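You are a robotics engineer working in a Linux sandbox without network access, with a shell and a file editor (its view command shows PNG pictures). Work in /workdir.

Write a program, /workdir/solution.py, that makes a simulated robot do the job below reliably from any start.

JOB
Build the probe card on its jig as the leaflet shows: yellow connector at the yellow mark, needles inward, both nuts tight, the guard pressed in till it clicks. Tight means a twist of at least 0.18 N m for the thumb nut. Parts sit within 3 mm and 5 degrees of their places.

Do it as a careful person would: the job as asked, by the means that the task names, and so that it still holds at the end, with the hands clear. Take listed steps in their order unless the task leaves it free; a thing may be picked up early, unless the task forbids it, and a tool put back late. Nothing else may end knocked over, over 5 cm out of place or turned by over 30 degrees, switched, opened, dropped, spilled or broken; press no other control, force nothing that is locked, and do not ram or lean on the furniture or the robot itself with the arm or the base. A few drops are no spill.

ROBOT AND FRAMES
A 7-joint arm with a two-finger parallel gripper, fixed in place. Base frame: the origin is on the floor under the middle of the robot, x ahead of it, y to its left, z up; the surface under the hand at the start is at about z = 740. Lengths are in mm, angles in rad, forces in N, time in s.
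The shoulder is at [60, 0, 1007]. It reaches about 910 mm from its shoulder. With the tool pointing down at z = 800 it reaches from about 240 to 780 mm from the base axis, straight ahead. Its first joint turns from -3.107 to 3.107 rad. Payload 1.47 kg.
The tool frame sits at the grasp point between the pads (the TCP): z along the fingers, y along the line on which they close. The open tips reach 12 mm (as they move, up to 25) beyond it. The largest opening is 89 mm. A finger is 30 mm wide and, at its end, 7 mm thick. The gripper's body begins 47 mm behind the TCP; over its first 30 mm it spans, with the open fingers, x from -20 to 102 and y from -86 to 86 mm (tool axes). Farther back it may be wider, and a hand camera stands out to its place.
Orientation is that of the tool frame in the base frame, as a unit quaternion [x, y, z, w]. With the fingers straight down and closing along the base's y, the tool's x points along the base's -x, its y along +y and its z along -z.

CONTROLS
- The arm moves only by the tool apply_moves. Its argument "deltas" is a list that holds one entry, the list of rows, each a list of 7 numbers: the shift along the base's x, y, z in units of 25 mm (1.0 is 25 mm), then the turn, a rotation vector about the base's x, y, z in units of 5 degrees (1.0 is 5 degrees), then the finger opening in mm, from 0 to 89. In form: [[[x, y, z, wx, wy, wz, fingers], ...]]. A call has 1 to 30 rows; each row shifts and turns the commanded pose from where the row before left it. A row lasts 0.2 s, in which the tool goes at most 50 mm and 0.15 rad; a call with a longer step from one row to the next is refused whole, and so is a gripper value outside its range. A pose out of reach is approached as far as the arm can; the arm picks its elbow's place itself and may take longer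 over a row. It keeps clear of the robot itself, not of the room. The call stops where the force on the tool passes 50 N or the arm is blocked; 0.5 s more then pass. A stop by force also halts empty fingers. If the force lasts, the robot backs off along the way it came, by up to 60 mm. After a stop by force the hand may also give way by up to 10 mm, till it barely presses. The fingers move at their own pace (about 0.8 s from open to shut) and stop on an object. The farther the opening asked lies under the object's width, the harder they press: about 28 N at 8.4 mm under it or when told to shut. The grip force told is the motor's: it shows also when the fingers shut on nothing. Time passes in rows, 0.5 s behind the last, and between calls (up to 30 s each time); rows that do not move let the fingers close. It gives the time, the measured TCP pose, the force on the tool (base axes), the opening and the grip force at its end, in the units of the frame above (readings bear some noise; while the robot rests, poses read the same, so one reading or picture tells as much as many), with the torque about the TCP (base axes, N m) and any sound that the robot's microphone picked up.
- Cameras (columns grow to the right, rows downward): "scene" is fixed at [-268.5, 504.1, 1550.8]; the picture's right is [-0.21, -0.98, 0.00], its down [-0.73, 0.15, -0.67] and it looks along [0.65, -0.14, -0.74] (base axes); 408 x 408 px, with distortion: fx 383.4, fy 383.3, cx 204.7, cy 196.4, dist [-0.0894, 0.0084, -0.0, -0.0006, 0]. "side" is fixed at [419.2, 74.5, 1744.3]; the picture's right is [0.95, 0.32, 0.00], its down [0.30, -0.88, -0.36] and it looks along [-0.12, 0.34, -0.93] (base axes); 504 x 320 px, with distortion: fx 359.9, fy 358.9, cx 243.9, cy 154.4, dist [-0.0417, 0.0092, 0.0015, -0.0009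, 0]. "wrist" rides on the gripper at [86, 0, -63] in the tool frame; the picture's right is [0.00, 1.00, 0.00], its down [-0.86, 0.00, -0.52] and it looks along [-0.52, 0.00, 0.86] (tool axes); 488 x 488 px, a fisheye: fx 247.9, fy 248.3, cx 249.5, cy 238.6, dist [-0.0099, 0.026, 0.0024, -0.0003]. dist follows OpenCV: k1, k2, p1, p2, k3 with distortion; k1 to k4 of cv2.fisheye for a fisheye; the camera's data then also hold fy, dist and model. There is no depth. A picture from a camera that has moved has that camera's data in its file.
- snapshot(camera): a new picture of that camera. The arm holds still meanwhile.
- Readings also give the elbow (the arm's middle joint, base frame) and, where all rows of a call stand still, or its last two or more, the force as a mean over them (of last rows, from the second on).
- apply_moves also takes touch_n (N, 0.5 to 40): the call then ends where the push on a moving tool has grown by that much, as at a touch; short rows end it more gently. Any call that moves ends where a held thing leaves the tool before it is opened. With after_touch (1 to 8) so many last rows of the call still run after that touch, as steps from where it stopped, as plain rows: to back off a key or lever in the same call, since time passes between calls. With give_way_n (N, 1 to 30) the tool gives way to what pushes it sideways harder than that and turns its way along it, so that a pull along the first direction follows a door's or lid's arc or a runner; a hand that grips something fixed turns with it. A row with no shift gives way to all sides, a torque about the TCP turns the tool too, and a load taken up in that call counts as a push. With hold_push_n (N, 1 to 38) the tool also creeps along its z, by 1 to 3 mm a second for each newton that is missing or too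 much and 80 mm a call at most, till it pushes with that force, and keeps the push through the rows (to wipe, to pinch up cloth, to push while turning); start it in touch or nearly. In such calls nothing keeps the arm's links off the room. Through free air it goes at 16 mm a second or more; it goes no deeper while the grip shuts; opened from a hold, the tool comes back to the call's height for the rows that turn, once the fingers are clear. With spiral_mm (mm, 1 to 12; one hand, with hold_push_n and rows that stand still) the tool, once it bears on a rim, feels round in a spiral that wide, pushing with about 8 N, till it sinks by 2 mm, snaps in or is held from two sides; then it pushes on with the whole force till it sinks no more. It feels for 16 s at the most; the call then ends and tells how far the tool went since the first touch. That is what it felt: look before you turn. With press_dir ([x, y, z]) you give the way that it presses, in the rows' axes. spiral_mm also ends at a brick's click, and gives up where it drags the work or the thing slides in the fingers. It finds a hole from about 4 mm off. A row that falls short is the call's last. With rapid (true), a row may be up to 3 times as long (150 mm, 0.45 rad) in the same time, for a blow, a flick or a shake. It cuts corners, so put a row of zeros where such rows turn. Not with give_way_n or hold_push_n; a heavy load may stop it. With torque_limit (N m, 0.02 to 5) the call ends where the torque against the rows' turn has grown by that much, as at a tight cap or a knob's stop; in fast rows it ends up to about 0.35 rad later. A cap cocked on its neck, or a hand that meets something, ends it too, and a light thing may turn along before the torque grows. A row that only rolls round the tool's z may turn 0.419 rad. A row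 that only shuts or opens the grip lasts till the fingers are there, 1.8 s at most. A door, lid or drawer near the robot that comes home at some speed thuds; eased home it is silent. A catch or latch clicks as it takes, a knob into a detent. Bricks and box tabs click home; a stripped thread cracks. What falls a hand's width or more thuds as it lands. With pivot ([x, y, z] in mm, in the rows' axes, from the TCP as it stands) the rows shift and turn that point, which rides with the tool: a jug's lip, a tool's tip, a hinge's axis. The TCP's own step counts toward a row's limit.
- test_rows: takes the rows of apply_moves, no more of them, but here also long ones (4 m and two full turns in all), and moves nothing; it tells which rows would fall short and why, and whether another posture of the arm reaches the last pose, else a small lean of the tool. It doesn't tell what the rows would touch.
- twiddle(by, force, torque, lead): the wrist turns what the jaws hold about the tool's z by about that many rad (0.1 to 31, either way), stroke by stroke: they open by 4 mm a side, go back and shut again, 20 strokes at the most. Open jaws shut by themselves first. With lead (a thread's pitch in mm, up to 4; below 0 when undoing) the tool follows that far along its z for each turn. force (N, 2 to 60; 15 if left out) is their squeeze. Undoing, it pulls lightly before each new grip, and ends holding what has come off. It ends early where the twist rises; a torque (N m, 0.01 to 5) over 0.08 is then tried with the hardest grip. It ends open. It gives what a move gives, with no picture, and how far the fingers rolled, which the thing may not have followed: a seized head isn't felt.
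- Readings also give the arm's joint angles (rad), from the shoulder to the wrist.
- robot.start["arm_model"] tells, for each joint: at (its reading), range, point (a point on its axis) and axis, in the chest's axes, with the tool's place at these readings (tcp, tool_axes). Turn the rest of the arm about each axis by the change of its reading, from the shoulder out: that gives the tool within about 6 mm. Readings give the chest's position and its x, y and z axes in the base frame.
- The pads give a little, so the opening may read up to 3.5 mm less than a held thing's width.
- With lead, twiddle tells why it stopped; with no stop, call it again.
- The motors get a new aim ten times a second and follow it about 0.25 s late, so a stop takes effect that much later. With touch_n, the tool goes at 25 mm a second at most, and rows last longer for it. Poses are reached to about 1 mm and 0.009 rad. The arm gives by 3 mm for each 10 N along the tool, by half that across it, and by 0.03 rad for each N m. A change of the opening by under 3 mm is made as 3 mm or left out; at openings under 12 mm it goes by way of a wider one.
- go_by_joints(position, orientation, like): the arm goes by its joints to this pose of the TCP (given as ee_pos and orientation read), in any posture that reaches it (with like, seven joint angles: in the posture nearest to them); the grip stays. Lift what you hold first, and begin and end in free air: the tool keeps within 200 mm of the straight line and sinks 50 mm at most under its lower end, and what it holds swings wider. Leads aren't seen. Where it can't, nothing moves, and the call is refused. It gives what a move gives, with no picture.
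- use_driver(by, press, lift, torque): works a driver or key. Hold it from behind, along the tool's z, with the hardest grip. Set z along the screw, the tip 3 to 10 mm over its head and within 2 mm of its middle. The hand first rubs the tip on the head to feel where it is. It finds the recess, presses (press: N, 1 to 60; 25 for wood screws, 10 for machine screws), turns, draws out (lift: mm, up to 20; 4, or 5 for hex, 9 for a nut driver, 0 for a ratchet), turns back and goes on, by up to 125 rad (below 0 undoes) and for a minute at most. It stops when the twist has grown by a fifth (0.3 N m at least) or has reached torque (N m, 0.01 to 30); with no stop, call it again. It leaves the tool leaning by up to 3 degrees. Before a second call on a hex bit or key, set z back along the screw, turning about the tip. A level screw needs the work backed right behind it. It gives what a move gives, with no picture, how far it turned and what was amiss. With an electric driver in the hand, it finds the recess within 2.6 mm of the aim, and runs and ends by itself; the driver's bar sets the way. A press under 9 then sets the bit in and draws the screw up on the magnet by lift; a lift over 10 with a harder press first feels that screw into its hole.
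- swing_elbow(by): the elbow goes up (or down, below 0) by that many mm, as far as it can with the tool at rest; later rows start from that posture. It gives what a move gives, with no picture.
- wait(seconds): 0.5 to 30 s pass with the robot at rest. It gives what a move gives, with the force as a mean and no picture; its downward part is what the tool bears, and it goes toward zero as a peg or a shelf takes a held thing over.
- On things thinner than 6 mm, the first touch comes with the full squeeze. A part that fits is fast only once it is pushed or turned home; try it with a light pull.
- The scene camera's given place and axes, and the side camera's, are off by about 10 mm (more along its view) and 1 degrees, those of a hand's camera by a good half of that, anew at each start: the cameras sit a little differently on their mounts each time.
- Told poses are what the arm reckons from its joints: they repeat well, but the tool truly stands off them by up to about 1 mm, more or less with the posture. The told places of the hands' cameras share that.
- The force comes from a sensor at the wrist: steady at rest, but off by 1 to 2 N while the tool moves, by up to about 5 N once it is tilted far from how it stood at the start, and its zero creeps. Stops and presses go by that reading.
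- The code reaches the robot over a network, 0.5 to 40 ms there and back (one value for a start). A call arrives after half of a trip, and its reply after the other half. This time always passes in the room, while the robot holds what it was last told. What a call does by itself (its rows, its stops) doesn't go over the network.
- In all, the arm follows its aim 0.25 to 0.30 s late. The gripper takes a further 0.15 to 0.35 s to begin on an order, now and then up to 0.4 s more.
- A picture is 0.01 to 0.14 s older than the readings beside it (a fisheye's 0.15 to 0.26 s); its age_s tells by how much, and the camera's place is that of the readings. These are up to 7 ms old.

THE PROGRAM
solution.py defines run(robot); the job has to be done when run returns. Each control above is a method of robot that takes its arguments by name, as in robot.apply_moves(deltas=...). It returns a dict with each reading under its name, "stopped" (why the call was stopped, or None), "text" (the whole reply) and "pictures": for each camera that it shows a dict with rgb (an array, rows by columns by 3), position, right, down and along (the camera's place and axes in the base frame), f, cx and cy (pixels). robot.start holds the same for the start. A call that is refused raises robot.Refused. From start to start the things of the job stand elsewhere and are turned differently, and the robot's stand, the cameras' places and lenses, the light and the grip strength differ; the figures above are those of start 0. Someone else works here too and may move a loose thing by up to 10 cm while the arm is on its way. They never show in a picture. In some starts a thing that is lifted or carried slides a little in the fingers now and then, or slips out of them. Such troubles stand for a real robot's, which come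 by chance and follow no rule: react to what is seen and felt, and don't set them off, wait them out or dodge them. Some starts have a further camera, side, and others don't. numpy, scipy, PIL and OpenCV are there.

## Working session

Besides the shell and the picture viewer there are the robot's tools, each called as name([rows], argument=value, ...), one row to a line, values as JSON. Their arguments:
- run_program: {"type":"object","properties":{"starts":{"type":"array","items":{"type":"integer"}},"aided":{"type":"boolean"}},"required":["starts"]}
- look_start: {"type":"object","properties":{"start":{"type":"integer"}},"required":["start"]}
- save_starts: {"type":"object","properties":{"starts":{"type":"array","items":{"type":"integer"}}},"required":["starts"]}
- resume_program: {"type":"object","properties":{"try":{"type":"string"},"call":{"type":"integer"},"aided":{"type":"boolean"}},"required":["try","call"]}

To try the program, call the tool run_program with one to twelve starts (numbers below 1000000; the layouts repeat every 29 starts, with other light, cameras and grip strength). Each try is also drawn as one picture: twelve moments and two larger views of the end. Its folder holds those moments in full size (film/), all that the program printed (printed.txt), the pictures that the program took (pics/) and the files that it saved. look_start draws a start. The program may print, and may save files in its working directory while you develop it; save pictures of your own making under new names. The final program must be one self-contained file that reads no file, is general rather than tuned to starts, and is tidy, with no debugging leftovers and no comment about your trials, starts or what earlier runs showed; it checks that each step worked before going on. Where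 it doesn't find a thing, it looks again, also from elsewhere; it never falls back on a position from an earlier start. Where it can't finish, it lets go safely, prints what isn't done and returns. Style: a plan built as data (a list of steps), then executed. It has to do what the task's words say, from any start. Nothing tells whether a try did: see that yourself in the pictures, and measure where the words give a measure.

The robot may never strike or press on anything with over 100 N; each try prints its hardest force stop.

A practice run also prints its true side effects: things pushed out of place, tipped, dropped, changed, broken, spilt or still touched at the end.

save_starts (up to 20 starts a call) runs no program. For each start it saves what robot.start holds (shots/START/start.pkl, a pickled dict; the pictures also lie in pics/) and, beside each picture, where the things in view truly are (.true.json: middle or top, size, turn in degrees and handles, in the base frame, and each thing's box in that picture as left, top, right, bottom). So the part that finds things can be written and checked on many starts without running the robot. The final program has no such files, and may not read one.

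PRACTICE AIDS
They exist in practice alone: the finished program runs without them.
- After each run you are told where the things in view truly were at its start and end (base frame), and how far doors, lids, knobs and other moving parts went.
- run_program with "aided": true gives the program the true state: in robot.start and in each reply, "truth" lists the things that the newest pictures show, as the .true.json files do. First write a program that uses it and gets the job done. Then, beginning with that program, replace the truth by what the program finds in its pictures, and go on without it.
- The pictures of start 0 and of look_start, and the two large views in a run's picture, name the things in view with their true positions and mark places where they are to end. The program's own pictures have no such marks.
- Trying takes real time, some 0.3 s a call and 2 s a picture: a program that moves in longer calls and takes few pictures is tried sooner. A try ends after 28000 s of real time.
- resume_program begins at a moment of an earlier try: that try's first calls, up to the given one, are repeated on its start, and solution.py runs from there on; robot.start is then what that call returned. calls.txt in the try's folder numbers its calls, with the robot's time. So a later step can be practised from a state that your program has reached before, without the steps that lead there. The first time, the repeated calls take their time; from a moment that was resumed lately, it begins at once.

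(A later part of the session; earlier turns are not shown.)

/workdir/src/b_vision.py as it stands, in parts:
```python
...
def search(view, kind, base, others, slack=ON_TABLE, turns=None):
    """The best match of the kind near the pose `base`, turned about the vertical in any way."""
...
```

run_program(starts=[1,2,3], aided=true)

```text
start 1: the program ran to its end; ended at 434 s after 237 calls; force stops 0; side effects: none; picture: runs/016_start1/film.png
truly, at the start (base frame, mm): probe board middle [426.0, 583.0, 751.0], turned 39.0 degrees; red probe middle [348.0, 444.0, 749.0], turned -28.0 degrees; white probe middle [490.0, 124.0, 749.0], turned 142.0 degrees; red probe middle [401.0, 353.0, 749.0], turned -29.0 degrees; white probe middle [579.0, 152.0, 749.0], turned 14.0 degrees; red probe middle [270.0, 387.0, 749.0], turned -47.0 degrees; white probe middle [645.0, 93.0, 749.0], turned -110.0 degrees; red probe middle [269.0, 474.0, 749.0], turned -70.0 degrees; white probe middle [579.0, 60.0, 749.0], turned 118.0 degrees; clamp ring middle [694.0, 247.0, 744.0], turned 93.0 degrees; thumb nut middle [324.0, 314.0, 747.0], turned 86.0 degrees; thumb nut middle [370.0, 247.0, 747.0], turned -113.0 degrees; needle guard middle [465.0, 232.0, 753.0], turned -135.0 degrees; paste pot middle [262.0, 658.0, 758.0], turned -45.0 degrees
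truly, at the end (base frame, mm): probe board middle [550.0, 393.0, 765.0], turned -45.0 degrees; red probe middle [532.0, 359.0, 766.0], turned -112.0 degrees; white probe middle [574.0, 401.0, 766.0], turned 23.0 degrees; red probe middle [574.0, 376.0, 766.0], turned -22.0 degrees; white probe middle [516.0, 376.0, 766.0], turned -157.0 degrees; red probe middle [557.0, 417.0, 766.0], turned 68.0 degrees; white probe middle [645.0, 93.0, 749.0], turned -110.0 degrees; red probe middle [516.0, 400.0, 766.0], turned 158.0 degrees; white probe middle [532.0, 417.0, 766.0], turned 113.0 degrees; clamp ring middle [694.0, 247.0, 744.0], turned 93.0 degrees; thumb nut middle [324.0, 314.0, 747.0], turned 86.0 degrees; thumb nut middle [370.0, 247.0, 747.0], turned -113.0 degrees; needle guard middle [465.0, 232.0, 753.0], turned -135.0 degrees; paste pot middle [262.0, 658.0, 758.0], turned -45.0 degrees; squeegee middle [152.0, 619.0, 756.0], turned -45.0 degrees; blank substrate middle [201.0, 718.0, 745.0], turned -45.0 degrees
2, 921.4] w18.8 F[-0.1, 0.0, 0.6] q3,7 0.047,1.766  
  #212 apply10  p[493.9, 340.0, 920.9] w18.8 F[0.1, -0.3, 0.4] q3,7 0.192,1.798  
  #214 apply10  p[344.7, 488.1, 920.0] w18.8 F[0.4, -0.5, 0.2] q3,7 0.349,1.843  
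  take_stock 1.2s 
      clamp ring 0.82 [693.09 247.58 739.88  92.81]
      guard 0.96 [465.76 232.47 740.     2.11]
      thumb nut 0.90 [324.26 314.04 740.     1.55]
      thumb nut 0.90 [371.33 246.99 740.     2.1 ]
white probe 4: no white probe is in sight
  #216 apply4  p[344.7, 488.0, 920.0] w18.8 F[0.2, -0.5, 0.5] q3,7 0.349,1.843  
  #217 apply24  p[643.6, 191.1, 919.8] w18.8 F[0.1, -0.3, 0.8] q3,7 0.504,-1.58  
  #219 apply11  p[494.0, 340.2, 920.1] w18.8 F[0.3, -0.6, 0.3] q3,7 0.714,-1.552  
  #221 apply10  p[344.9, 487.2, 919.9] w18.8 F[0.2, -0.7, 0.3] q3,7 0.824,-1.487  
  take_stock 1.7s 
      clamp ring 0.77 [692.78 247.7  739.76  92.75]
      guard 0.96 [465.23 231.74 740.     2.56]
      thumb nut 0.85 [323.6  313.17 740.     1.25]
      thumb nut 0.70 [369.94 249.69 739.99  -1.88]
white probe 4: no white probe is in sight
  #223 apply4  p[345.0, 487.2, 919.9] w18.8 F[0.2, -0.6, 0.3] q3,7 0.824,-1.487  
  #224 apply29  p[644.2, 190.6, 919.8] w18.8 F[0.1, -0.5, 0.2] q3,7 0.091,1.073  
  #226 apply11  p[494.7, 338.5, 920.6] w18.8 F[0.0, -0.6, 0.4] q3,7 0.241,1.1  
  #228 apply11  p[345.0, 486.5, 919.9] w18.8 F[0.1, -0.9, 0.7] q3,7 0.398,1.155  
  take_stock 1.8s 
      clamp ring 0.81 [692.98 247.48 739.78  92.91]
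      guard 0.95 [465.74 232.7  740.     0.02]
      thumb nut 0.87 [324.35 315.03 740.    -3.08]
      thumb nut 0.74 [371.22 247.29 740.     5.28]
white probe 4: no white probe is in sight
  #230 apply4  p[345.1, 486.4, 919.9] w18.8 F[-0.1, -0.8, 0.5] q3,7 0.398,1.155  
  #231 apply17  p[642.9, 191.5, 920.2] w18.8 F[-0.2, -0.4, 0.3] q3,7 0.41,-0.916  
  #233 apply10  p[494.2, 339.0, 920.2] w18.8 F[0.1, -0.4, 0.3] q3,7 0.574,-0.899  
  #235 apply11  p[344.8, 487.1, 919.8] w18.8 F[0.2, -0.7, 0.3] q3,7 0.705,-0.838  
  take_stock 1.2s 
      clamp ring 0.83 [692.29 248.   739.81  93.36]
      guard 0.96 [464.76 233.43 740.     2.04]
      thumb nut 0.81 [323.81 313.68 740.     2.78]
      thumb nut 0.74 [370.44 248.28 740.     3.84]
white probe 4: no white probe is in sight
Stopped: given up after 5 attempts. Not done: white probe 4, clamp ring onto the studs, thumb nut 1, thumb nut 2, guard into the ring.
  #237 apply4  p[344.9, 487.1, 919.9] w18.8 F[0.4, -0.6, 0.1] q3,7 0.705,-0.838  
END calls 237 pics 72 real 386s

start 2: the program ran to its end; ended at 359 s after 221 calls; force stops 0; side effects: none; picture: runs/016_start2/film.png
truly, at the start (base frame, mm): probe board middle [352.0, 620.0, 751.0], turned 54.0 degrees; red probe middle [258.0, 413.0, 749.0], turned -67.0 degrees; white probe middle [508.0, 209.0, 749.0], turned 25.0 degrees; red probe middle [292.0, 470.0, 749.0], turned 72.0 degrees; white probe middle [474.0, 314.0, 749.0], turned -52.0 degrees; red probe middle [221.0, 458.0, 749.0], turned -149.0 degrees; white probe middle [562.0, 179.0, 749.0], turned 50.0 degrees; red probe middle [194.0, 512.0, 749.0], turned -100.0 degrees; white probe middle [643.0, 144.0, 749.0], turned 95.0 degrees; clamp ring middle [681.0,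 291.0, 744.0], turned 45.0 degrees; thumb nut middle [439.0, 290.0, 747.0], turned -171.0 degrees; thumb nut middle [641.0, 370.0, 747.0], turned -155.0 degrees; needle guard middle [358.0, 380.0, 753.0], turned -122.0 degrees
truly, at the end (base frame, mm): probe board middle [514.0, 429.0, 765.0], turned -45.0 degrees; red probe middle [480.0, 435.0, 766.0], turned 157.0 degrees; white probe middle [497.0, 453.0, 766.0], turned 113.0 degrees; red probe middle [521.0, 453.0, 766.0], turned 67.0 degrees; white probe middle [538.0, 436.0, 766.0], turned 22.0 degrees; red probe middle [496.0, 394.0, 766.0], turned -113.0 degrees; white probe middle [521.0, 394.0, 766.0], turned -68.0 degrees; red probe middle [538.0, 412.0, 766.0], turned -23.0 degrees; white probe middle [480.0, 412.0, 766.0], turned -158.0 degrees; clamp ring middle [509.0, 424.0, 780.0], turned 135.0 degrees; thumb nut middle [566.0, 368.0, 797.0], turned 177.0 degrees; thumb nut middle [452.0, 481.0, 797.0], turned -79.0 degrees; needle guard middle [509.0, 424.0, 790.0], turned -140.0 degrees; probe card leaflet middle [737.0, 533.0, 873.0], turned -46.0 degrees; paste pot middle [226.0, 693.0, 758.0], turned -45.0 degrees
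0] w37.6 F[0.3, -0.3, 0.2] q3,7 0.538,0.101  
  #205 apply5  p[452.8, 480.3, 833.1] w37.6 F[0.1, -0.5, 0.0] q3,7 0.545,0.093  
    fit pic206 thumb nut sup 0.84 at [453.42 481.25 789.43  74.37   0.08  -0.11] d [0.69 0.19 0.06 0.   0.01 0.01] TRUE [-0.63  1.29  0.07] {'yaw': -79.0, 'tilt': 0, 'foot_top_z': [789.0, 804.0]}
== guard into the ring after call 206 t=338.5
  choose_grip 0.6s (np.float64(0.0), array([  0.,   0.,  39.,  60.,   0., 180.]), 210)
  #207 apply9  p[359.2, 381.1, 824.7] w29.6 F[0.4, -0.1, 0.6] q3,7 0.691,0.04  
    search pic208 guard sup 0.95 at [359.37 380.71 740.     4.11  -0.01   0.01] d [ 0.19 -0.93 -0.    2.01 -0.    0.  ] TRUE [-1.42 -0.61  0.  ] {'yaw': -122.0, 'tilt': 0, 'foot_top_z': [740.0, 766.0]}
  #209 apply1  p[359.0, 380.8, 808.9] w29.6 F[-0.5, -0.3, 0.0] q3,7 0.667,0.068  
  #210 apply6 {'touch_n': 5} p[359.5, 380.5, 778.8] w29.6 F[0.3, 0.0, 0.5] q3,7 0.614,0.117  
  #211 apply2  p[359.5, 380.5, 778.8] w17.5 F[0.3, -0.1, 0.5] q3,7 0.614,0.117  
  #212 apply18  p[509.8, 423.6, 827.2] w17.5 F[0.8, -0.2, -0.2] q3,7 0.492,0.204  
    fit pic213 clamp ring sup 0.86 at [510.41 423.81 774.6  134.5    0.08   0.04] d [-0.01 -0.24 -0.    0.21 -0.04  0.02] TRUE [0.42 0.17 1.  ] {'yaw': 135.0, 'tilt': 0, 'foot_top_z': [775.0, 784.0]}
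    fit pic213 guard sup 0.95 at [510.36 423.37 788.22 -15.58  -0.07  -0.08] d [ 0.68 -0.24 -0.17 -0.    0.01 -0.02] TRUE [-1.2  -0.74  0.78] {'yaw': -140.0, 'tilt': 0, 'foot_top_z': [789.0, 815.0]}
  #214 apply1  p[509.6, 424.3, 824.8] w17.5 F[0.0, -0.1, -0.2] q3,7 0.49,0.206  
  #215 apply6 {'touch_n': 5} p[509.9, 425.1, 816.8] w17.5 F[0.3, 0.0, 0.8] q3,7 0.483,0.209 stopped in row 6: the force on the tool changed by as much as was asked; the commanded pos 
  #216 apply2  p[509.9, 425.1, 816.8] w17.5 F[0.1, 0.0, 0.5] q3,7 0.483,0.209  
  #217 apply8 {'touch_n': 15} p[510.1, 424.7, 815.6] w17.5 F[-0.3, -0.2, 0.3] q3,7 0.482,0.209 stopped in row 7: the force on the tool changed by as much as was asked; the commanded pos {'heard': 'snap'}
  #218 apply2  p[510.0, 424.5, 815.6] w17.5 F[0.2, -0.1, -2.0] q3,7 0.482,0.209  
  #219 apply2  p[510.0, 424.6, 815.7] w30.4 F[0.2, -0.1, 0.2] q3,7 0.482,0.209  
  #220 apply5  p[509.6, 424.0, 835.6] w30.4 F[0.3, -0.3, 0.3] q3,7 0.49,0.199  
    fit pic221 guard sup 0.94 at [510.53 424.13 776.54 -15.72  -0.11  -0.06] d [ 0.16  0.54 -0.36 -0.   -0.02  0.02] TRUE [-1.41 -0.55  0.46] {'yaw': -140.0, 'tilt': 0, 'foot_top_z': [777.0, 803.0]}
END calls 221 pics 54 real 329s

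start 3: the program ran to its end; ended at 321 s after 162 calls; force stops 0; side effects: none; picture: runs/016_start3/film.png
truly, at the start (base frame, mm): probe board middle [370.0, 593.0, 751.0], turned 41.0 degrees; red probe middle [338.0, 432.0, 749.0], turned 105.0 degrees; white probe middle [582.0, 213.0, 749.0], turned -23.0 degrees; red probe middle [257.0, 425.0, 749.0], turned 158.0 degrees; white probe middle [482.0, 164.0, 749.0], turned -83.0 degrees; red probe middle [216.0, 535.0, 749.0], turned 170.0 degrees; white probe middle [544.0, 133.0, 749.0], turned -164.0 degrees; red probe middle [177.0, 453.0, 749.0], turned -158.0 degrees; white probe middle [632.0, 137.0, 749.0], turned 61.0 degrees; clamp ring middle [713.0, 299.0, 744.0], turned 164.0 degrees; thumb nut middle [346.0, 320.0, 747.0], turned -140.0 degrees; thumb nut middle [556.0, 278.0, 747.0], turned 81.0 degrees; needle guard middle [412.0, 275.0, 753.0], turned -131.0 degrees
truly, at the end (base frame, mm): probe board middle [515.0, 429.0, 765.0], turned -45.0 degrees; red probe middle [522.0, 454.0, 766.0], turned 67.0 degrees; white probe middle [582.0, 213.0, 749.0], turned -23.0 degrees; red probe middle [481.0, 437.0, 766.0], turned 157.0 degrees; white probe middle [482.0, 164.0, 749.0], turned -83.0 degrees; red probe middle [216.0, 535.0, 749.0], turned 170.0 degrees; white probe middle [544.0, 133.0, 749.0], turned -164.0 degrees; red probe middle [539.0, 413.0, 766.0], turned -23.0 degrees; white probe middle [632.0, 137.0, 749.0], turned 61.0 degrees; clamp ring middle [713.0, 299.0, 744.0], turned 164.0 degrees; thumb nut middle [346.0, 320.0, 747.0], turned -140.0 degrees; thumb nut middle [556.0, 278.0, 747.0], turned 81.0 degrees; needle guard middle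 [412.0, 275.0, 753.0], turned -131.0 degrees; paste pot middle [226.0, 693.0, 758.0], turned -45.0 degrees; squeegee middle [117.0, 654.0, 756.0], turned -45.0 degrees; blank substrate middle [166.0, 753.0, 745.0], turned -45.0 degrees
.49 276.07 740.    -0.02]
      thumb nut 0.85 [555.37 278.68 740.     1.28]
      thumb nut 0.82 [345.23 320.5  740.     0.57]
      white probe 0.81 [482.46 153.16 740.   -84.39]
red probe 4: no red probe is in sight
  #141 apply4  p[311.0, 523.5, 919.8] w18.9 F[-0.1, 0.2, 0.1] q3,7 0.262,1.824  
  #142 apply24  p[607.6, 225.0, 920.2] w18.9 F[-0.2, 0.4, 0.2] q3,7 0.421,-1.611  
  #144 apply11  p[459.2, 375.4, 919.7] w18.9 F[-0.2, 0.3, 0.4] q3,7 0.59,-1.588  
  #146 apply10  p[310.5, 524.6, 919.9] w18.9 F[-0.1, 0.4, 0.3] q3,7 0.703,-1.52  
  take_stock 2.8s 
      guard 0.96 [412.01 276.33 740.     2.55]
      thumb nut 0.89 [556.4  278.36 740.     3.84]
      thumb nut 0.84 [346.51 320.46 740.    -1.28]
      white probe 0.74 [483.37 153.66 740.   -84.21]
red probe 4: no red probe is in sight
  #148 apply4  p[310.5, 524.6, 919.9] w18.9 F[-0.1, 0.5, 0.2] q3,7 0.703,-1.52  
  #149 apply29  p[607.2, 225.5, 919.5] w18.9 F[0.1, 0.3, 0.2] q3,7 0.019,1.058  
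  #151 apply11  p[459.3, 375.1, 919.9] w18.9 F[-0.1, 0.3, 0.2] q3,7 0.182,1.093  
  #153 apply11  p[311.3, 524.0, 919.7] w18.9 F[-0.1, 0.3, 0.5] q3,7 0.335,1.147  
  take_stock 3.4s 
      clamp ring 0.72 [713.18 299.08 739.77 163.31]
      guard 0.92 [412.52 276.34 740.     0.17]
      thumb nut 0.87 [555.68 278.97 740.    -1.16]
      thumb nut 0.85 [345.98 320.53 740.     1.88]
      white probe 0.87 [ 532.54  130.42  740.   -163.8 ]
      white probe 0.83 [482.67 153.38 740.   -83.33]
      white probe 0.76 [592.46 208.95 740.   -24.71]
red probe 4: no red probe is in sight
  #155 apply4  p[311.3, 524.0, 919.7] w18.9 F[-0.1, 0.2, 0.5] q3,7 0.335,1.147  
  #156 apply17  p[606.6, 225.5, 920.2] w18.9 F[-0.3, 0.3, 0.3] q3,7 0.307,-0.96  
  #158 apply11  p[458.4, 374.6, 920.1] w18.9 F[-0.2, 0.2, 0.5] q3,7 0.475,-0.932  
  #160 apply10  p[310.9, 524.1, 920.1] w18.9 F[-0.1, 0.2, 0.5] q3,7 0.602,-0.859  
  take_stock 2.1s 
      clamp ring 0.87 [712.95 300.23 739.88 163.97]
      guard 0.96 [411.98 276.68 740.     1.6 ]
      thumb nut 0.83 [346.17 320.66 740.     3.48]
      thumb nut 0.78 [556.05 278.37 740.     0.62]
      white probe 0.84 [483.84 153.1  740.   -82.37]
red probe 4: no red probe is in sight
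Stopped: given up after 5 attempts. Not done: red probe 4, white probe 1, white probe 2, white probe 3, white probe 4, clamp ring onto the studs, thumb nut 1, thumb nut 2, guard into the ring.
  #162 apply4  p[311.0, 524.1, 920.1] w18.9 F[-0.2, 0.2, 0.2] q3,7 0.602,-0.859  
END calls 162 pics 54 real 288s
```

```bash
cd /workdir; for s in 1 2 3; do echo; head -42 runs/016_start$s/printed.txt | cut -c1-200; grep -E '^[a-zA-Z]' runs/016_start$s/printed.txt | cut -c1-150; done
```

```text
  find_jig 1.4s [538.22 387.03 740.   -45.03   0.     0.  ]
  #1 go_by  p[496.0, 344.3, 959.7] w88.8 F[-0.5, -0.2, -0.4] q3,7 -0.024,2.351  
  #2 apply4  p[495.6, 344.9, 960.0] w19.9 F[-0.4, -0.2, 0.1] q3,7 -0.023,2.353  
    search pic3 jig sup 0.97 at [546.44 386.29 743.42 -44.95  -0.28  -0.33] d [ 6.34  5.29  3.42  0.08 -0.28 -0.33] no truth
  #4 apply8  p[560.3, 358.5, 850.7] w19.9 F[-0.3, -0.1, 0.0] q3,7 -0.04,2.335  
    search pic5 jig sup 0.96 at [545.49 387.41 740.83 -44.91  -0.17  -0.38] d [-0.54 -0.07  0.83  0.   -0.17 -0.38] no truth
  #6 apply15  p[556.3, 364.9, 889.6] w19.9 F[-0.1, -0.5, -0.2] q3,7 0.272,0.888  
    search pic7 jig sup 0.96 at [543.75 390.74 739.02 -44.83  -0.1    0.28] d [-2.24 -0.55 -0.98 -0.01 -0.1   0.29] no truth
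  #8 apply15  p[509.8, 388.8, 850.3] w19.9 F[-0.1, 0.0, 0.0] q3,7 0.56,-0.557  
    search pic9 jig sup 0.96 at [543.32 389.55 740.22 -44.88  -0.13   0.21] d [-0.93 -0.5   0.22 -0.09 -0.13  0.21] no truth
  #10 apply15  p[516.2, 403.2, 889.7] w19.9 F[-0.2, 0.2, -0.1] q3,7 0.867,-2.025  
    search pic11 jig sup 0.94 at [543.4  389.52 740.53 -44.85   0.01  -0.15] d [-0.57 -0.2   0.53 -0.03  0.01 -0.15] no truth
  mount [ 2.11 -1.68  4.24 -0.26  0.11 -0.42] jig [543.85 389.35 740.   -44.69  -0.     0.  ]
  find_leaflet 0.4s ('leaflet', np.float64(0.85), array([-123.53,  199.36,   -0.  ,    8.53,    0.  ,    0.  ]))
  #12 apply26  p[644.7, 191.7, 920.1] w19.9 F[-0.4, 0.2, -0.2] q3,7 0.257,0.428  
  #14 apply11  p[494.8, 339.2, 919.9] w19.9 F[-0.2, -0.1, -0.1] q3,7 0.408,0.449  
  #16 apply11  p[344.9, 487.6, 919.7] w19.9 F[0.3, -0.1, -0.3] q3,7 0.597,0.524  
  take_stock 12.2s 
      board 0.89 [428.33 577.48 740.18  38.85]
      clamp ring 0.92 [693.92 248.09 739.92  92.97]
      guard 0.97 [465.68 232.43 740.     2.21]
      thumb nut 0.87 [323.16 313.32 740.     0.09]
      thumb nut 0.87 [370.66 247.32 740.     3.14]
      red probe 0.94 [356.98 437.99 740.   -27.51]
      red probe 0.93 [410.58 346.54 740.   -28.62]
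      red probe 0.85 [272.3  463.07 740.   -69.65]
      red probe 0.81 [276.32 377.29 739.99 -46.88]
      white probe 0.86 [589.35 155.29 740.    15.09]
      white probe 0.80 [ 642.92   81.77  740.   -107.31]
      white probe 0.79 [573.28  69.72 740.01 118.18]
      white probe 0.74 [481.34 129.76 740.   -31.82]
== board onto the studs after call 17 t=34.2
  choose_grip 0.2s (np.float64(0.0), array([ -80.,    0.,   30.,   90.,    0., -180.]), 0)
  #18 apply16  p[365.2, 527.3, 824.7] w24.1 F[0.0, -0.4, 0.0] q3,7 0.744,-0.866  
    search pic19 board sup 0.90 at [428.82 577.76 740.31  38.85  -0.05   0.05] d [ 0.56 -0.09  0.14 -0.   -0.07  0.02] TRUE [ 1.09 -1.14  0.18] {'yaw': 39.0, 'tilt': 0, 'foot_top_z': [740.0, 761.0]}
  #20 apply1  p[366.5, 527.1, 794.7] w24.1 F[0.1, 0.4, -0.1] q3,7 0.714,-0.852  
  #21 apply5 {'touch_n': 5} p[366.3, 527.4, 769.5] w24.1 F[-0.1, -0.2, 0.1] q3,7 0.684,-0.833  
  #22 apply2  p[366.6, 527.4, 770.4] w0.0 F[0.0, 0.1, -0.2] q3,7 0.684,-0.834  
board onto the studs: the fingers closed to 0 mm on the board
  #23 apply7  p[366.7, 527.2, 835.2] w0.0 F[0.0, 0.2, -0.4] q3,7 0.764,-0.864  
  #24 apply30  p[645.0, 192.6, 919.1] w19.9 F[-0.1, 0.0, -0.1] q3,7 0.079,1.765  
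  #26 apply11  p[494.7, 339.8, 918.8] w19.9 F[0.0, 0.1, -0.3] q3,7 0.22,1.805  
board onto the studs: the fingers closed to 0 mm on the board
red probe 1: the red probe does not show in the fingers
white probe 2: no white probe is in sight
white probe 2: no white probe is in sight
white probe 3: no white probe is in sight
white probe 3: no white probe is in sight
white probe 3: no white probe is in sight
white probe 4: no white probe is in sight
white probe 4: no white probe is in sight
white probe 4: no white probe is in sight
white probe 4: no white probe is in sight
white probe 4: no white probe is in sight
Stopped: given up after 5 attempts. Not done: white probe 4, clamp ring onto the studs, thumb nut 1, thumb nut 2, guard into the ring.
END calls 237 pics 72 real 386s

  find_jig 0.6s [512.5  424.72 740.   -45.37   0.     0.  ]
  #1 go_by  p[469.5, 382.5, 959.8] w88.9 F[-0.1, 0.0, -0.1] q3,7 -0.049,2.34  
  #2 apply4  p[470.3, 382.8, 960.0] w20.5 F[0.1, -0.1, 0.1] q3,7 -0.049,2.351  
    search pic3 jig sup 0.98 at [508.87 425.36 741.85 -45.35   0.08   0.15] d [-3.   -2.14  1.85  0.02  0.08  0.15] no truth
  #4 apply8  p[523.3, 396.3, 849.9] w20.5 F[0.3, -0.3, 0.0] q3,7 -0.016,2.347  
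    search pic5 jig sup 0.95 at [508.31 424.2  740.69 -45.43   0.01   0.02] d [ 0.   -0.98  0.69 -0.07  0.01  0.02] no truth
  #6 apply15  p[518.3, 401.9, 890.0] w20.5 F[0.2, -0.1, 0.3] q3,7 0.257,0.883  
    search pic7 jig sup 0.96 at [507.45 421.22 739.2  -45.46  -0.03   0.2 ] d [ 3.42 -3.3  -0.8   0.04 -0.03  0.2 ] no truth
  #8 apply15  p[475.5, 424.5, 850.1] w20.5 F[0.2, -0.2, 0.3] q3,7 0.541,-0.562  
    search pic9 jig sup 0.95 at [509.89 424.   740.03 -45.49  -0.39   0.28] d [-0.26  0.15  0.03  0.01 -0.39  0.28] no truth
  #10 apply15  p[482.5, 438.6, 889.8] w20.5 F[0.4, -0.2, 0.2] q3,7 0.852,-2.026  
    search pic11 jig sup 0.98 at [509.95 423.98 740.41 -45.57   0.07   0.13] d [-0.12  0.11  0.41 -0.03  0.07  0.13] no truth
  mount [-1.67 -1.09  1.51  0.2  -0.02  0.21] jig [510.   423.83 740.   -45.61  -0.     0.  ]
  find_leaflet 0.5s ('leaflet', np.float64(0.94), array([ 82.6 , 146.22,   0.  ,  -0.91,  -0.  ,   0.06]))
  #12 apply26  p[606.2, 224.4, 919.6] w20.5 F[0.1, 0.1, -0.2] q3,7 0.264,0.429  
  #14 apply10  p[460.2, 374.9, 919.5] w20.5 F[0.4, -0.1, 0.0] q3,7 0.424,0.454  
  #16 apply11  p[313.0, 525.4, 919.5] w20.5 F[0.3, 0.1, 0.1] q3,7 0.586,0.531  
  take_stock 7.0s 
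      board 0.93 [359.14 614.45 740.09  53.  ]
      clamp ring 0.93 [680.54 288.3  739.97  44.28]
      guard 0.97 [359.15 381.64 740.     2.1 ]
      thumb nut 0.95 [438.43 290.17 740.    -3.42]
      thumb nut 0.92 [641.33 368.06 740.     1.62]
      red probe 0.90 [ 192.11  502.06  739.99 -101.81]
      red probe 0.88 [262.89 404.48 739.98 -69.08]
      red probe 0.87 [297.46 482.   739.98  70.18]
      red probe 0.81 [212.51 455.04 740.    33.11]
      white probe 0.96 [480.96 304.42 739.98 -52.2 ]
      white probe 0.91 [516.74 212.18 740.    24.78]
      white probe 0.90 [569.25 186.79 740.    48.85]
      white probe 0.86 [641.48 154.04 740.    94.  ]
== board onto the studs after call 17 t=33.4
  choose_grip 0.3s (np.float64(0.01), array([ -80.,    0.,   30.,   90.,    0., -180.]), 0)
  #18 apply17  p[310.2, 551.7, 825.5] w24.3 F[0.2, 0.0, 0.1] q3,7 0.805,-0.983  
    search pic19 board sup 0.88 at [358.77 614.77 740.51  53.01  -0.14  -0.04] d [ 0.03  0.5   0.42  0.01 -0.15 -0.05] TRUE [ 0.14  1.55 -0.  ] {'yaw': 54.0, 'tilt': 0, 'foot_top_z': [740.0, 761.0]}
  #20 apply1  p[310.2, 551.3, 795.2] w24.3 F[0.4, -0.1, 0.1] q3,7 0.771,-0.963  
  #21 apply5 {'touch_n': 5} p[310.5, 551.5, 770.2] w23.9 F[0.1, 0.1, 0.4] q3,7 0.742,-0.951  
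  #22 apply2  p[310.7, 551.4, 770.4] w14.8 F[0.4, -1.0, 1.8] q3,7 0.747,-0.953  
  #23 apply16  p[375.1, 403.8, 837.7] w14.8 F[0.1, 0.2, -1.6] q3,7 0.892,-1.019  
  #24 apply17  p[375.1, 403.9, 837.9] w14.8 F[0.0, 0.0, -1.6] q3,7 0.62,0.316  
  #25 apply11  p[453.8, 480.7, 827.1] w14.8 F[0.1, 0.0, -1.6] q3,7 0.515,0.339  
    fit pic26 jig sup 0.50 at [509.4  423.27 739.99 -45.52  -0.01   0.02] d [-0.02 -0.82 -0.01  0.09 -0.01  0.02] no truth
END calls 221 pics 54 real 329s

  find_jig 1.4s [509.01 422.33 740.   -45.78   0.     0.  ]
  #1 go_by  p[466.4, 380.6, 960.1] w88.8 F[0.0, -0.1, 0.0] q3,7 -0.016,2.347  
  #2 apply4  p[465.7, 379.9, 960.1] w20.0 F[0.2, 0.2, 0.0] q3,7 -0.017,2.356  
    search pic3 jig sup 0.98 at [508.91 420.54 735.74 -45.67   0.06   0.48] d [ 1.21 -1.32 -4.26  0.1   0.06  0.48] no truth
  #4 apply8  p[521.7, 391.8, 849.4] w20.0 F[0.1, 0.0, 0.0] q3,7 -0.033,2.346  
    search pic5 jig sup 0.93 at [507.5  420.29 739.94 -45.68   0.1   -0.05] d [-0.7  -0.45 -0.06 -0.01  0.1  -0.05] no truth
  #6 apply15  p[517.0, 399.2, 890.9] w20.0 F[0.1, 0.1, 0.0] q3,7 0.239,0.873  
    search pic7 jig sup 0.97 at [509.92 422.7  738.97 -45.55  -0.11   0.14] d [ 2.38  1.41 -1.03  0.04 -0.11  0.14] no truth
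  #8 apply15  p[473.6, 424.9, 849.8] w20.0 F[0.4, 0.1, 0.1] q3,7 0.557,-0.559  
    search pic9 jig sup 0.95 at [509.02 424.34 740.02 -45.56  -0.13   0.36] d [ 0.04 -0.2   0.02  0.03 -0.13  0.36] no truth
  #10 apply15  p[480.4, 440.1, 889.6] w20.0 F[0.2, 0.0, -0.1] q3,7 0.833,-2.032  
    search pic11 jig sup 0.98 at [508.12 424.6  740.22 -45.51   0.3   -0.  ] d [-0.8  -0.59  0.22  0.05  0.3  -0.  ] no truth
  mount [-2.22  6.1  -1.45 -0.39  0.4   0.07] jig [508.86 424.59 740.   -45.16   0.     0.  ]
  find_leaflet 0.5s ('leaflet', np.float64(0.91), array([-49.07, 177.18,   0.  ,  -6.3 ,   0.  ,   0.  ]))
  #12 apply26  p[606.9, 226.2, 919.5] w20.0 F[0.1, 0.1, 0.0] q3,7 0.278,0.433  
  #14 apply10  p[459.2, 375.4, 919.8] w20.0 F[0.1, 0.0, -0.1] q3,7 0.436,0.457  
  #16 apply10  p[310.7, 523.9, 919.5] w20.0 F[0.0, 0.0, 0.2] q3,7 0.562,0.529  
  take_stock 10.8s 
      board 0.88 [373.94 587.15 740.28  40.6 ]
      clamp ring 0.85 [712.55 298.85 739.9  163.31]
      guard 0.97 [412.7  276.2  740.     2.28]
      thumb nut 0.90 [345.86 320.48 740.01   0.22]
      thumb nut 0.85 [555.35 278.88 740.    -1.67]
      red probe 0.91 [334.19 443.2  739.99 104.71]
      red probe 0.82 [245.94 429.47 739.99 159.56]
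      red probe 0.77 [204.9  537.21 740.   171.73]
      red probe 0.62 [ 165.64  451.24  740.   -162.04]
      white probe 0.87 [ 532.95  130.62  740.   -163.08]
      white probe 0.80 [592.37 208.97 740.   -22.5 ]
      white probe 0.75 [482.33 152.87 740.   -82.73]
      white probe 0.70 [637.2  147.08 740.    61.61]
== board onto the studs after call 17 t=33.6
  choose_grip 0.2s (np.float64(0.0), array([ -80.,    0.,   30.,   90.,    0., -180.]), 0)
  #18 apply15  p[312.9, 535.4, 824.6] w24.1 F[0.1, -0.1, 0.1] q3,7 0.763,-0.798  
    search pic19 board sup 0.87 at [373.74 587.21 740.37  40.58  -0.12   0.04] d [-0.12  0.17  0.09 -0.02 -0.11  0.03] TRUE [ 0.95 -0.16  0.13] {'yaw': 41.0, 'tilt': 0, 'foot_top_z': [740.0, 761.0]}
  #20 apply1  p[313.0, 535.3, 795.7] w24.1 F[0.1, -0.1, 0.0] q3,7 0.731,-0.778  
  #21 apply6 {'touch_n': 5} p[313.1, 535.5, 770.5] w24.1 F[0.1, 0.2, 0.3] q3,7 0.7,-0.763  
  #22 apply2  p[313.2, 535.4, 770.5] w14.8 F[0.0, 0.0, 0.2] q3,7 0.705,-0.77  
  #23 apply16  p[332.8, 493.2, 839.1] w0.0 F[0.0, 0.3, 0.1] q3,7 0.815,-0.805 stopped in row 7: the held thing left the tool; the commanded pose is now the measured one 
board onto the studs: the arm was stopped on its way (stopped in row 7: the held thing left the tool; the commanded pose is now the measured one)
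  #24 apply4  p[332.9, 493.3, 838.9] w0.0 F[0.3, 0.2, 0.1] q3,7 0.815,-0.805  
  #25 apply29  p[608.3, 225.6, 918.8] w20.0 F[0.0, 0.1, 0.0] q3,7 0.11,1.775  
board onto the studs: the arm was stopped on its way (stopped in row 7: the held thing left the tool; the commanded pose is now the measured one)
red probe 1: the fingers closed to 0 mm on the red probe
red probe 3: no red probe is in sight
red probe 3: no red probe is in sight
red probe 4: no red probe is in sight
red probe 4: no red probe is in sight
red probe 4: no red probe is in sight
red probe 4: no red probe is in sight
red probe 4: no red probe is in sight
Stopped: given up after 5 attempts. Not done: red probe 4, white probe 1, white probe 2, white probe 3, white probe 4, clamp ring onto the studs, thum
END calls 162 pics 54 real 288s
```

```bash
cd /workdir && cat > ctx.py <<'EOF'
# ctx.py RUNDIRPREFIX before after : context round each setback
import sys,glob,re
for f in sorted(glob.glob(f'/workdir/runs/{sys.argv[1]}*/printed.txt')):
    L=open(f).read().split('\n'); b,a=int(sys.argv[2]),int(sys.argv[3]); keep=set()
    for i,l in enumerate(L):
        if re.match(r'[a-zA-Z]',l) and not l.startswith('END') and (len(sys.argv)<5 or re.search(sys.argv[4],l)): keep|=set(range(max(0,i-b),min(len(L),i+a+1)))
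    print('#####',f)
    for i in sorted(keep):
        if i-1 not in keep: print('...')
        print(re.sub(r' q3,7 \S+','',L[i]).replace('stopped in row','STOP').replace("'foot_top_z'",'z')[:215])
EOF
python3 ctx.py 016_start1 4 20 'closed|fingers'; python3 ctx.py 016_start3 6 20 'closed|stopped on'
```

```text
##### /workdir/runs/016_start1/printed.txt
...
    search pic19 board sup 0.90 at [428.82 577.76 740.31  38.85  -0.05   0.05] d [ 0.56 -0.09  0.14 -0.   -0.07  0.02] TRUE [ 1.09 -1.14  0.18] {'yaw': 39.0, 'tilt': 0, z: [740.0, 761.0]}
  #20 apply1  p[366.5, 527.1, 794.7] w24.1 F[0.1, 0.4, -0.1]  
  #21 apply5 {'touch_n': 5} p[366.3, 527.4, 769.5] w24.1 F[-0.1, -0.2, 0.1]  
  #22 apply2  p[366.6, 527.4, 770.4] w0.0 F[0.0, 0.1, -0.2]  
board onto the studs: the fingers closed to 0 mm on the board
  #23 apply7  p[366.7, 527.2, 835.2] w0.0 F[0.0, 0.2, -0.4]  
  #24 apply30  p[645.0, 192.6, 919.1] w19.9 F[-0.1, 0.0, -0.1]  
  #26 apply11  p[494.7, 339.8, 918.8] w19.9 F[0.0, 0.1, -0.3]  
  #28 apply10  p[345.5, 487.5, 919.0] w19.9 F[0.1, 0.1, -0.3]  
  take_stock 4.1s 
      board 0.87 [384.91 610.57 739.96  39.38]
      clamp ring 0.81 [693.35 246.87 739.86  92.77]
      guard 0.94 [465.42 232.37 740.     1.12]
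      thumb nut 0.90 [324.39 314.39 740.     1.91]
      thumb nut 0.88 [370.89 246.85 740.     1.41]
      red probe 0.86 [411.15 347.38 739.99 -28.49]
      red probe 0.81 [277.52 378.32 739.99 -46.67]
      red probe 0.80 [115.55 646.83 740.   -43.55]
      red probe 0.77 [272.83 463.2  739.99 -69.35]
      white probe 0.89 [481.76 131.14 740.   142.37]
  choose_grip 0.2s (np.float64(0.0), array([ -80.,    0.,   30.,   90.,    0., -180.]), 0)
  #30 apply26  p[323.7, 560.1, 826.2] w24.1 F[-0.3, 0.5, 0.0]  
    search pic31 board sup 0.91 at [384.83 610.8  740.32  39.5   -0.1    0.03] d [ 0.09  0.23  0.36  0.12 -0.06  0.02] TRUE [ 1.14 -1.18  0.18] {'yaw': 39.0, 'tilt': 0, z: [740.0, 761.0]}
  #32 apply2  p[323.6, 560.6, 795.8] w24.1 F[-0.1, 0.2, 0.1]  
  #33 apply6 {'touch_n': 5} p[323.6, 560.3, 770.7] w24.1 F[0.3, 0.1, 0.0]  
...
  #55 apply2  p[410.9, 346.9, 772.5] w10.1 F[0.1, -0.1, 0.1]  
  #56 apply20  p[584.8, 373.1, 799.2] w10.1 F[0.1, 0.0, 0.3]  
    fit pic57 board sup 0.81 at [543.53 389.33 754.15 -44.76   0.06   0.02] d [-0.32 -0.86  0.13 -0.    0.06 -0.02] TRUE [1.29 0.88 0.35] {'yaw': -45.0, 'tilt': 0, z: [754.0, 775.0]}
    fit pic57 red probe sup 0.38 at [583.94 373.28 766.68 -22.42   0.39  -0.17] d [-0.16 -0.07 -0.01 -0.02  0.08  0.01] TRUE [1.76 0.   0.26] {'yaw': -22.0, 'tilt': 0, z: [766.0, 785.0]}
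red probe 1: the red probe does not show in the fingers
  #58 apply19  p[410.6, 347.6, 786.9] w10.1 F[0.1, -0.2, 0.0]  
  #59 apply8 {'touch_n': 4} p[410.9, 347.4, 772.7] w10.1 F[-0.1, -0.1, 0.2] STOP 7: the force on the tool changed by as much as was asked; the commanded pos 
  #60 apply2  p[410.9, 347.4, 772.7] w22.1 F[-0.3, -0.2, 0.0]  
  #61 apply7  p[410.6, 347.6, 835.3] w22.1 F[-0.1, 0.1, 0.0]  
  #62 apply13  p[643.7, 191.5, 919.9] w18.8 F[0.0, 0.1, -0.2]  
  #64 apply11  p[493.7, 338.8, 920.1] w18.8 F[0.1, -0.1, 0.0]  
  #66 apply10  p[345.2, 487.1, 919.8] w18.8 F[0.2, 0.0, 0.1]  
  take_stock 3.8s 
      clamp ring 0.82 [693.2  247.76 739.88  92.88]
      guard 0.93 [465.56 232.59 740.     1.58]
      thumb nut 0.92 [371.06 247.18 740.     2.1 ]
      thumb nut 0.89 [325.17 314.91 740.     1.62]
      red probe 0.85 [412.03 347.91 739.99 -27.93]
      red probe 0.79 [278.21 379.05 739.99 -46.68]
      red probe 0.78 [273.49 463.99 740.   -69.45]
      red probe 0.77 [358.32 439.61 739.99 -26.87]
      white probe 0.86 [481.92 131.41 740.   142.67]
  choose_grip 0.0s (np.float64(0.5), array([  0. ,  -0. ,  32.5,  -0. ,   0. , 180. ]), 0)
  choose_grip 0.0s (np.float64(0.57), array([  0. ,  -0. ,  32.5,  -0. ,   0. , 180. ]), 0)
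  choose_grip 0.0s (np.float64(0.7), array([ -0. ,   0. ,  32.5, 180. ,   0. , 180. ]), 0)
##### /workdir/runs/016_start3/printed.txt
...
  #18 apply15  p[312.9, 535.4, 824.6] w24.1 F[0.1, -0.1, 0.1]  
    search pic19 board sup 0.87 at [373.74 587.21 740.37  40.58  -0.12   0.04] d [-0.12  0.17  0.09 -0.02 -0.11  0.03] TRUE [ 0.95 -0.16  0.13] {'yaw': 41.0, 'tilt': 0, z: [740.0, 761.0]}
  #20 apply1  p[313.0, 535.3, 795.7] w24.1 F[0.1, -0.1, 0.0]  
  #21 apply6 {'touch_n': 5} p[313.1, 535.5, 770.5] w24.1 F[0.1, 0.2, 0.3]  
  #22 apply2  p[313.2, 535.4, 770.5] w14.8 F[0.0, 0.0, 0.2]  
  #23 apply16  p[332.8, 493.2, 839.1] w0.0 F[0.0, 0.3, 0.1] STOP 7: the held thing left the tool; the commanded pose is now the measured one 
board onto the studs: the arm was stopped on its way (STOP 7: the held thing left the tool; the commanded pose is now the measured one)
  #24 apply4  p[332.9, 493.3, 838.9] w0.0 F[0.3, 0.2, 0.1]  
  #25 apply29  p[608.3, 225.6, 918.8] w20.0 F[0.0, 0.1, 0.0]  
  #27 apply11  p[459.3, 374.2, 919.3] w20.0 F[0.0, 0.1, 0.2]  
  #29 apply11  p[311.9, 523.8, 919.8] w20.0 F[-0.1, 0.1, 0.2]  
  take_stock 5.2s 
      board 0.88 [377.03 578.94 739.98  39.58]
      clamp ring 0.76 [712.25 298.89 739.98 163.16]
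      guard 0.92 [412.65 276.12 740.    -0.07]
      thumb nut 0.87 [555.44 278.69 740.     1.91]
      thumb nut 0.83 [345.36 321.13 740.    -0.06]
      red probe 0.73 [245.2  429.29 739.99 158.75]
      red probe 0.71 [ 165.54  450.22  740.   -162.35]
      red probe 0.67 [333.68 442.94 739.99 104.47]
      red probe 0.53 [226.52 437.24 740.   -18.29]
      white probe 0.83 [482.74 153.27 740.   -83.97]
  choose_grip 0.2s (np.float64(0.0), array([ -80.,    0.,   30.,   90.,    0., -180.]), 0)
  #31 apply25  p[315.8, 527.7, 826.1] w24.1 F[-0.1, 0.2, 0.2]  
    search pic32 board sup 0.86 at [377.18 578.94 740.26  39.61  -0.15   0.06] d [ 0.11 -0.09  0.28  0.03 -0.13  0.02] TRUE [ 0.03 -0.42  0.23] {'yaw': 40.0, 'tilt': 0, z: [740.0, 761.0]}
  #33 apply2  p[315.9, 528.8, 795.3] w24.1 F[0.5, 0.7, 0.8]  
  #34 apply6 {'touch_n': 5} p[315.4, 527.5, 770.0] w24.1 F[0.0, 0.2, 0.3]  
...
  #66 apply28  p[245.6, 429.0, 825.5] w21.6 F[0.2, 0.3, 0.2]  
    search pic67 red probe sup 0.80 at [245.87 428.66 739.99 -22.29  -0.     0.  ] d [ -0.82   0.47   0.01 179.68  -0.    -0.  ] TRUE [23.19  0.84  0.01] {'yaw': 158.0, 'tilt': 0, z: [740.0, 758.0]}
  choose_grip 0.0s (np.float64(0.52), array([  0. ,  -0. ,  32.5,  -0. ,   0. , 180. ]), 0)
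  #68 apply23  p[246.4, 429.0, 795.8] w21.6 F[0.2, 0.3, 0.0]  
  #69 apply5 {'touch_n': 5} p[246.2, 429.3, 772.9] w21.6 F[0.3, 0.0, 0.2]  
  #70 apply2  p[246.3, 429.3, 772.9] w0.0 F[0.1, 0.1, 0.4]  
red probe 1: the fingers closed to 0 mm on the red probe
  #71 apply7  p[245.1, 429.0, 834.8] w0.0 F[0.1, 0.3, 0.3]  
  #72 apply18  p[607.3, 226.7, 920.6] w20.0 F[0.2, 0.4, 0.1]  
  #74 apply10  p[459.0, 375.0, 920.2] w20.0 F[0.2, 0.0, 0.1]  
  #76 apply10  p[311.4, 524.5, 920.6] w20.0 F[0.2, 0.3, 0.2]  
  take_stock 4.2s 
      clamp ring 0.77 [711.84 298.88 739.99 163.13]
      guard 0.94 [412.37 276.23 740.    -0.01]
      thumb nut 0.87 [555.27 278.89 740.     1.85]
      thumb nut 0.82 [346.08 320.75 740.    -0.58]
      red probe 0.81 [ 165.16  449.92  740.   -161.17]
      red probe 0.66 [333.52 442.74 740.   104.89]
      white probe 0.84 [482.34 153.31 740.   -84.02]
  choose_grip 0.0s (np.float64(0.64), array([ -0. ,   0. ,  32.5, 180. ,   0. , 180. ]), 0)
  choose_grip 0.0s (np.float64(0.5), array([  0. ,  -0. ,  32.5,  -0. ,   0. , 180. ]), 0)
  #78 apply12  p[164.5, 450.0, 824.6] w22.8 F[0.3, 0.0, 0.4]  
    search pic79 red probe sup 0.94 at [ 165.75  448.95  739.97 -158.58    0.     -0.01] d [-0.25  1.11 -0.02  2.59  0.    0.  ] TRUE [-0.45  0.33  0.03] {'yaw': -158.0, 'tilt': 0, z: [740.0, 758.0]}
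  #80 apply2  p[165.3, 448.7, 794.7] w22.8 F[0.0, 0.5, 0.4]  
  #81 apply5 {'touch_n': 5} p[165.5, 448.8, 772.8] w22.8 F[0.2, 0.3, 0.3]  
  #82 apply2  p[165.5, 448.8, 772.9] w10.0 F[0.0, 0.4, 0.3]  
  #83 apply30  p[548.7, 406.5, 827.6] w10.0 F[-0.2, 0.2, 0.1]  
```

```bash
cd /workdir && python3 ov.py 016_start3 1 - 26r 28r 30r 73r 75r 77r 150r 152r && cp tmp/a.png tmp/b.png; python3 ov.py 016_start3 4 150,60,350,260 67 67r; cp tmp/a.png tmp/c.png; python3 ov.py 016_start1 4 150,150,350,350 57 57r
```

```text
(no output)
```

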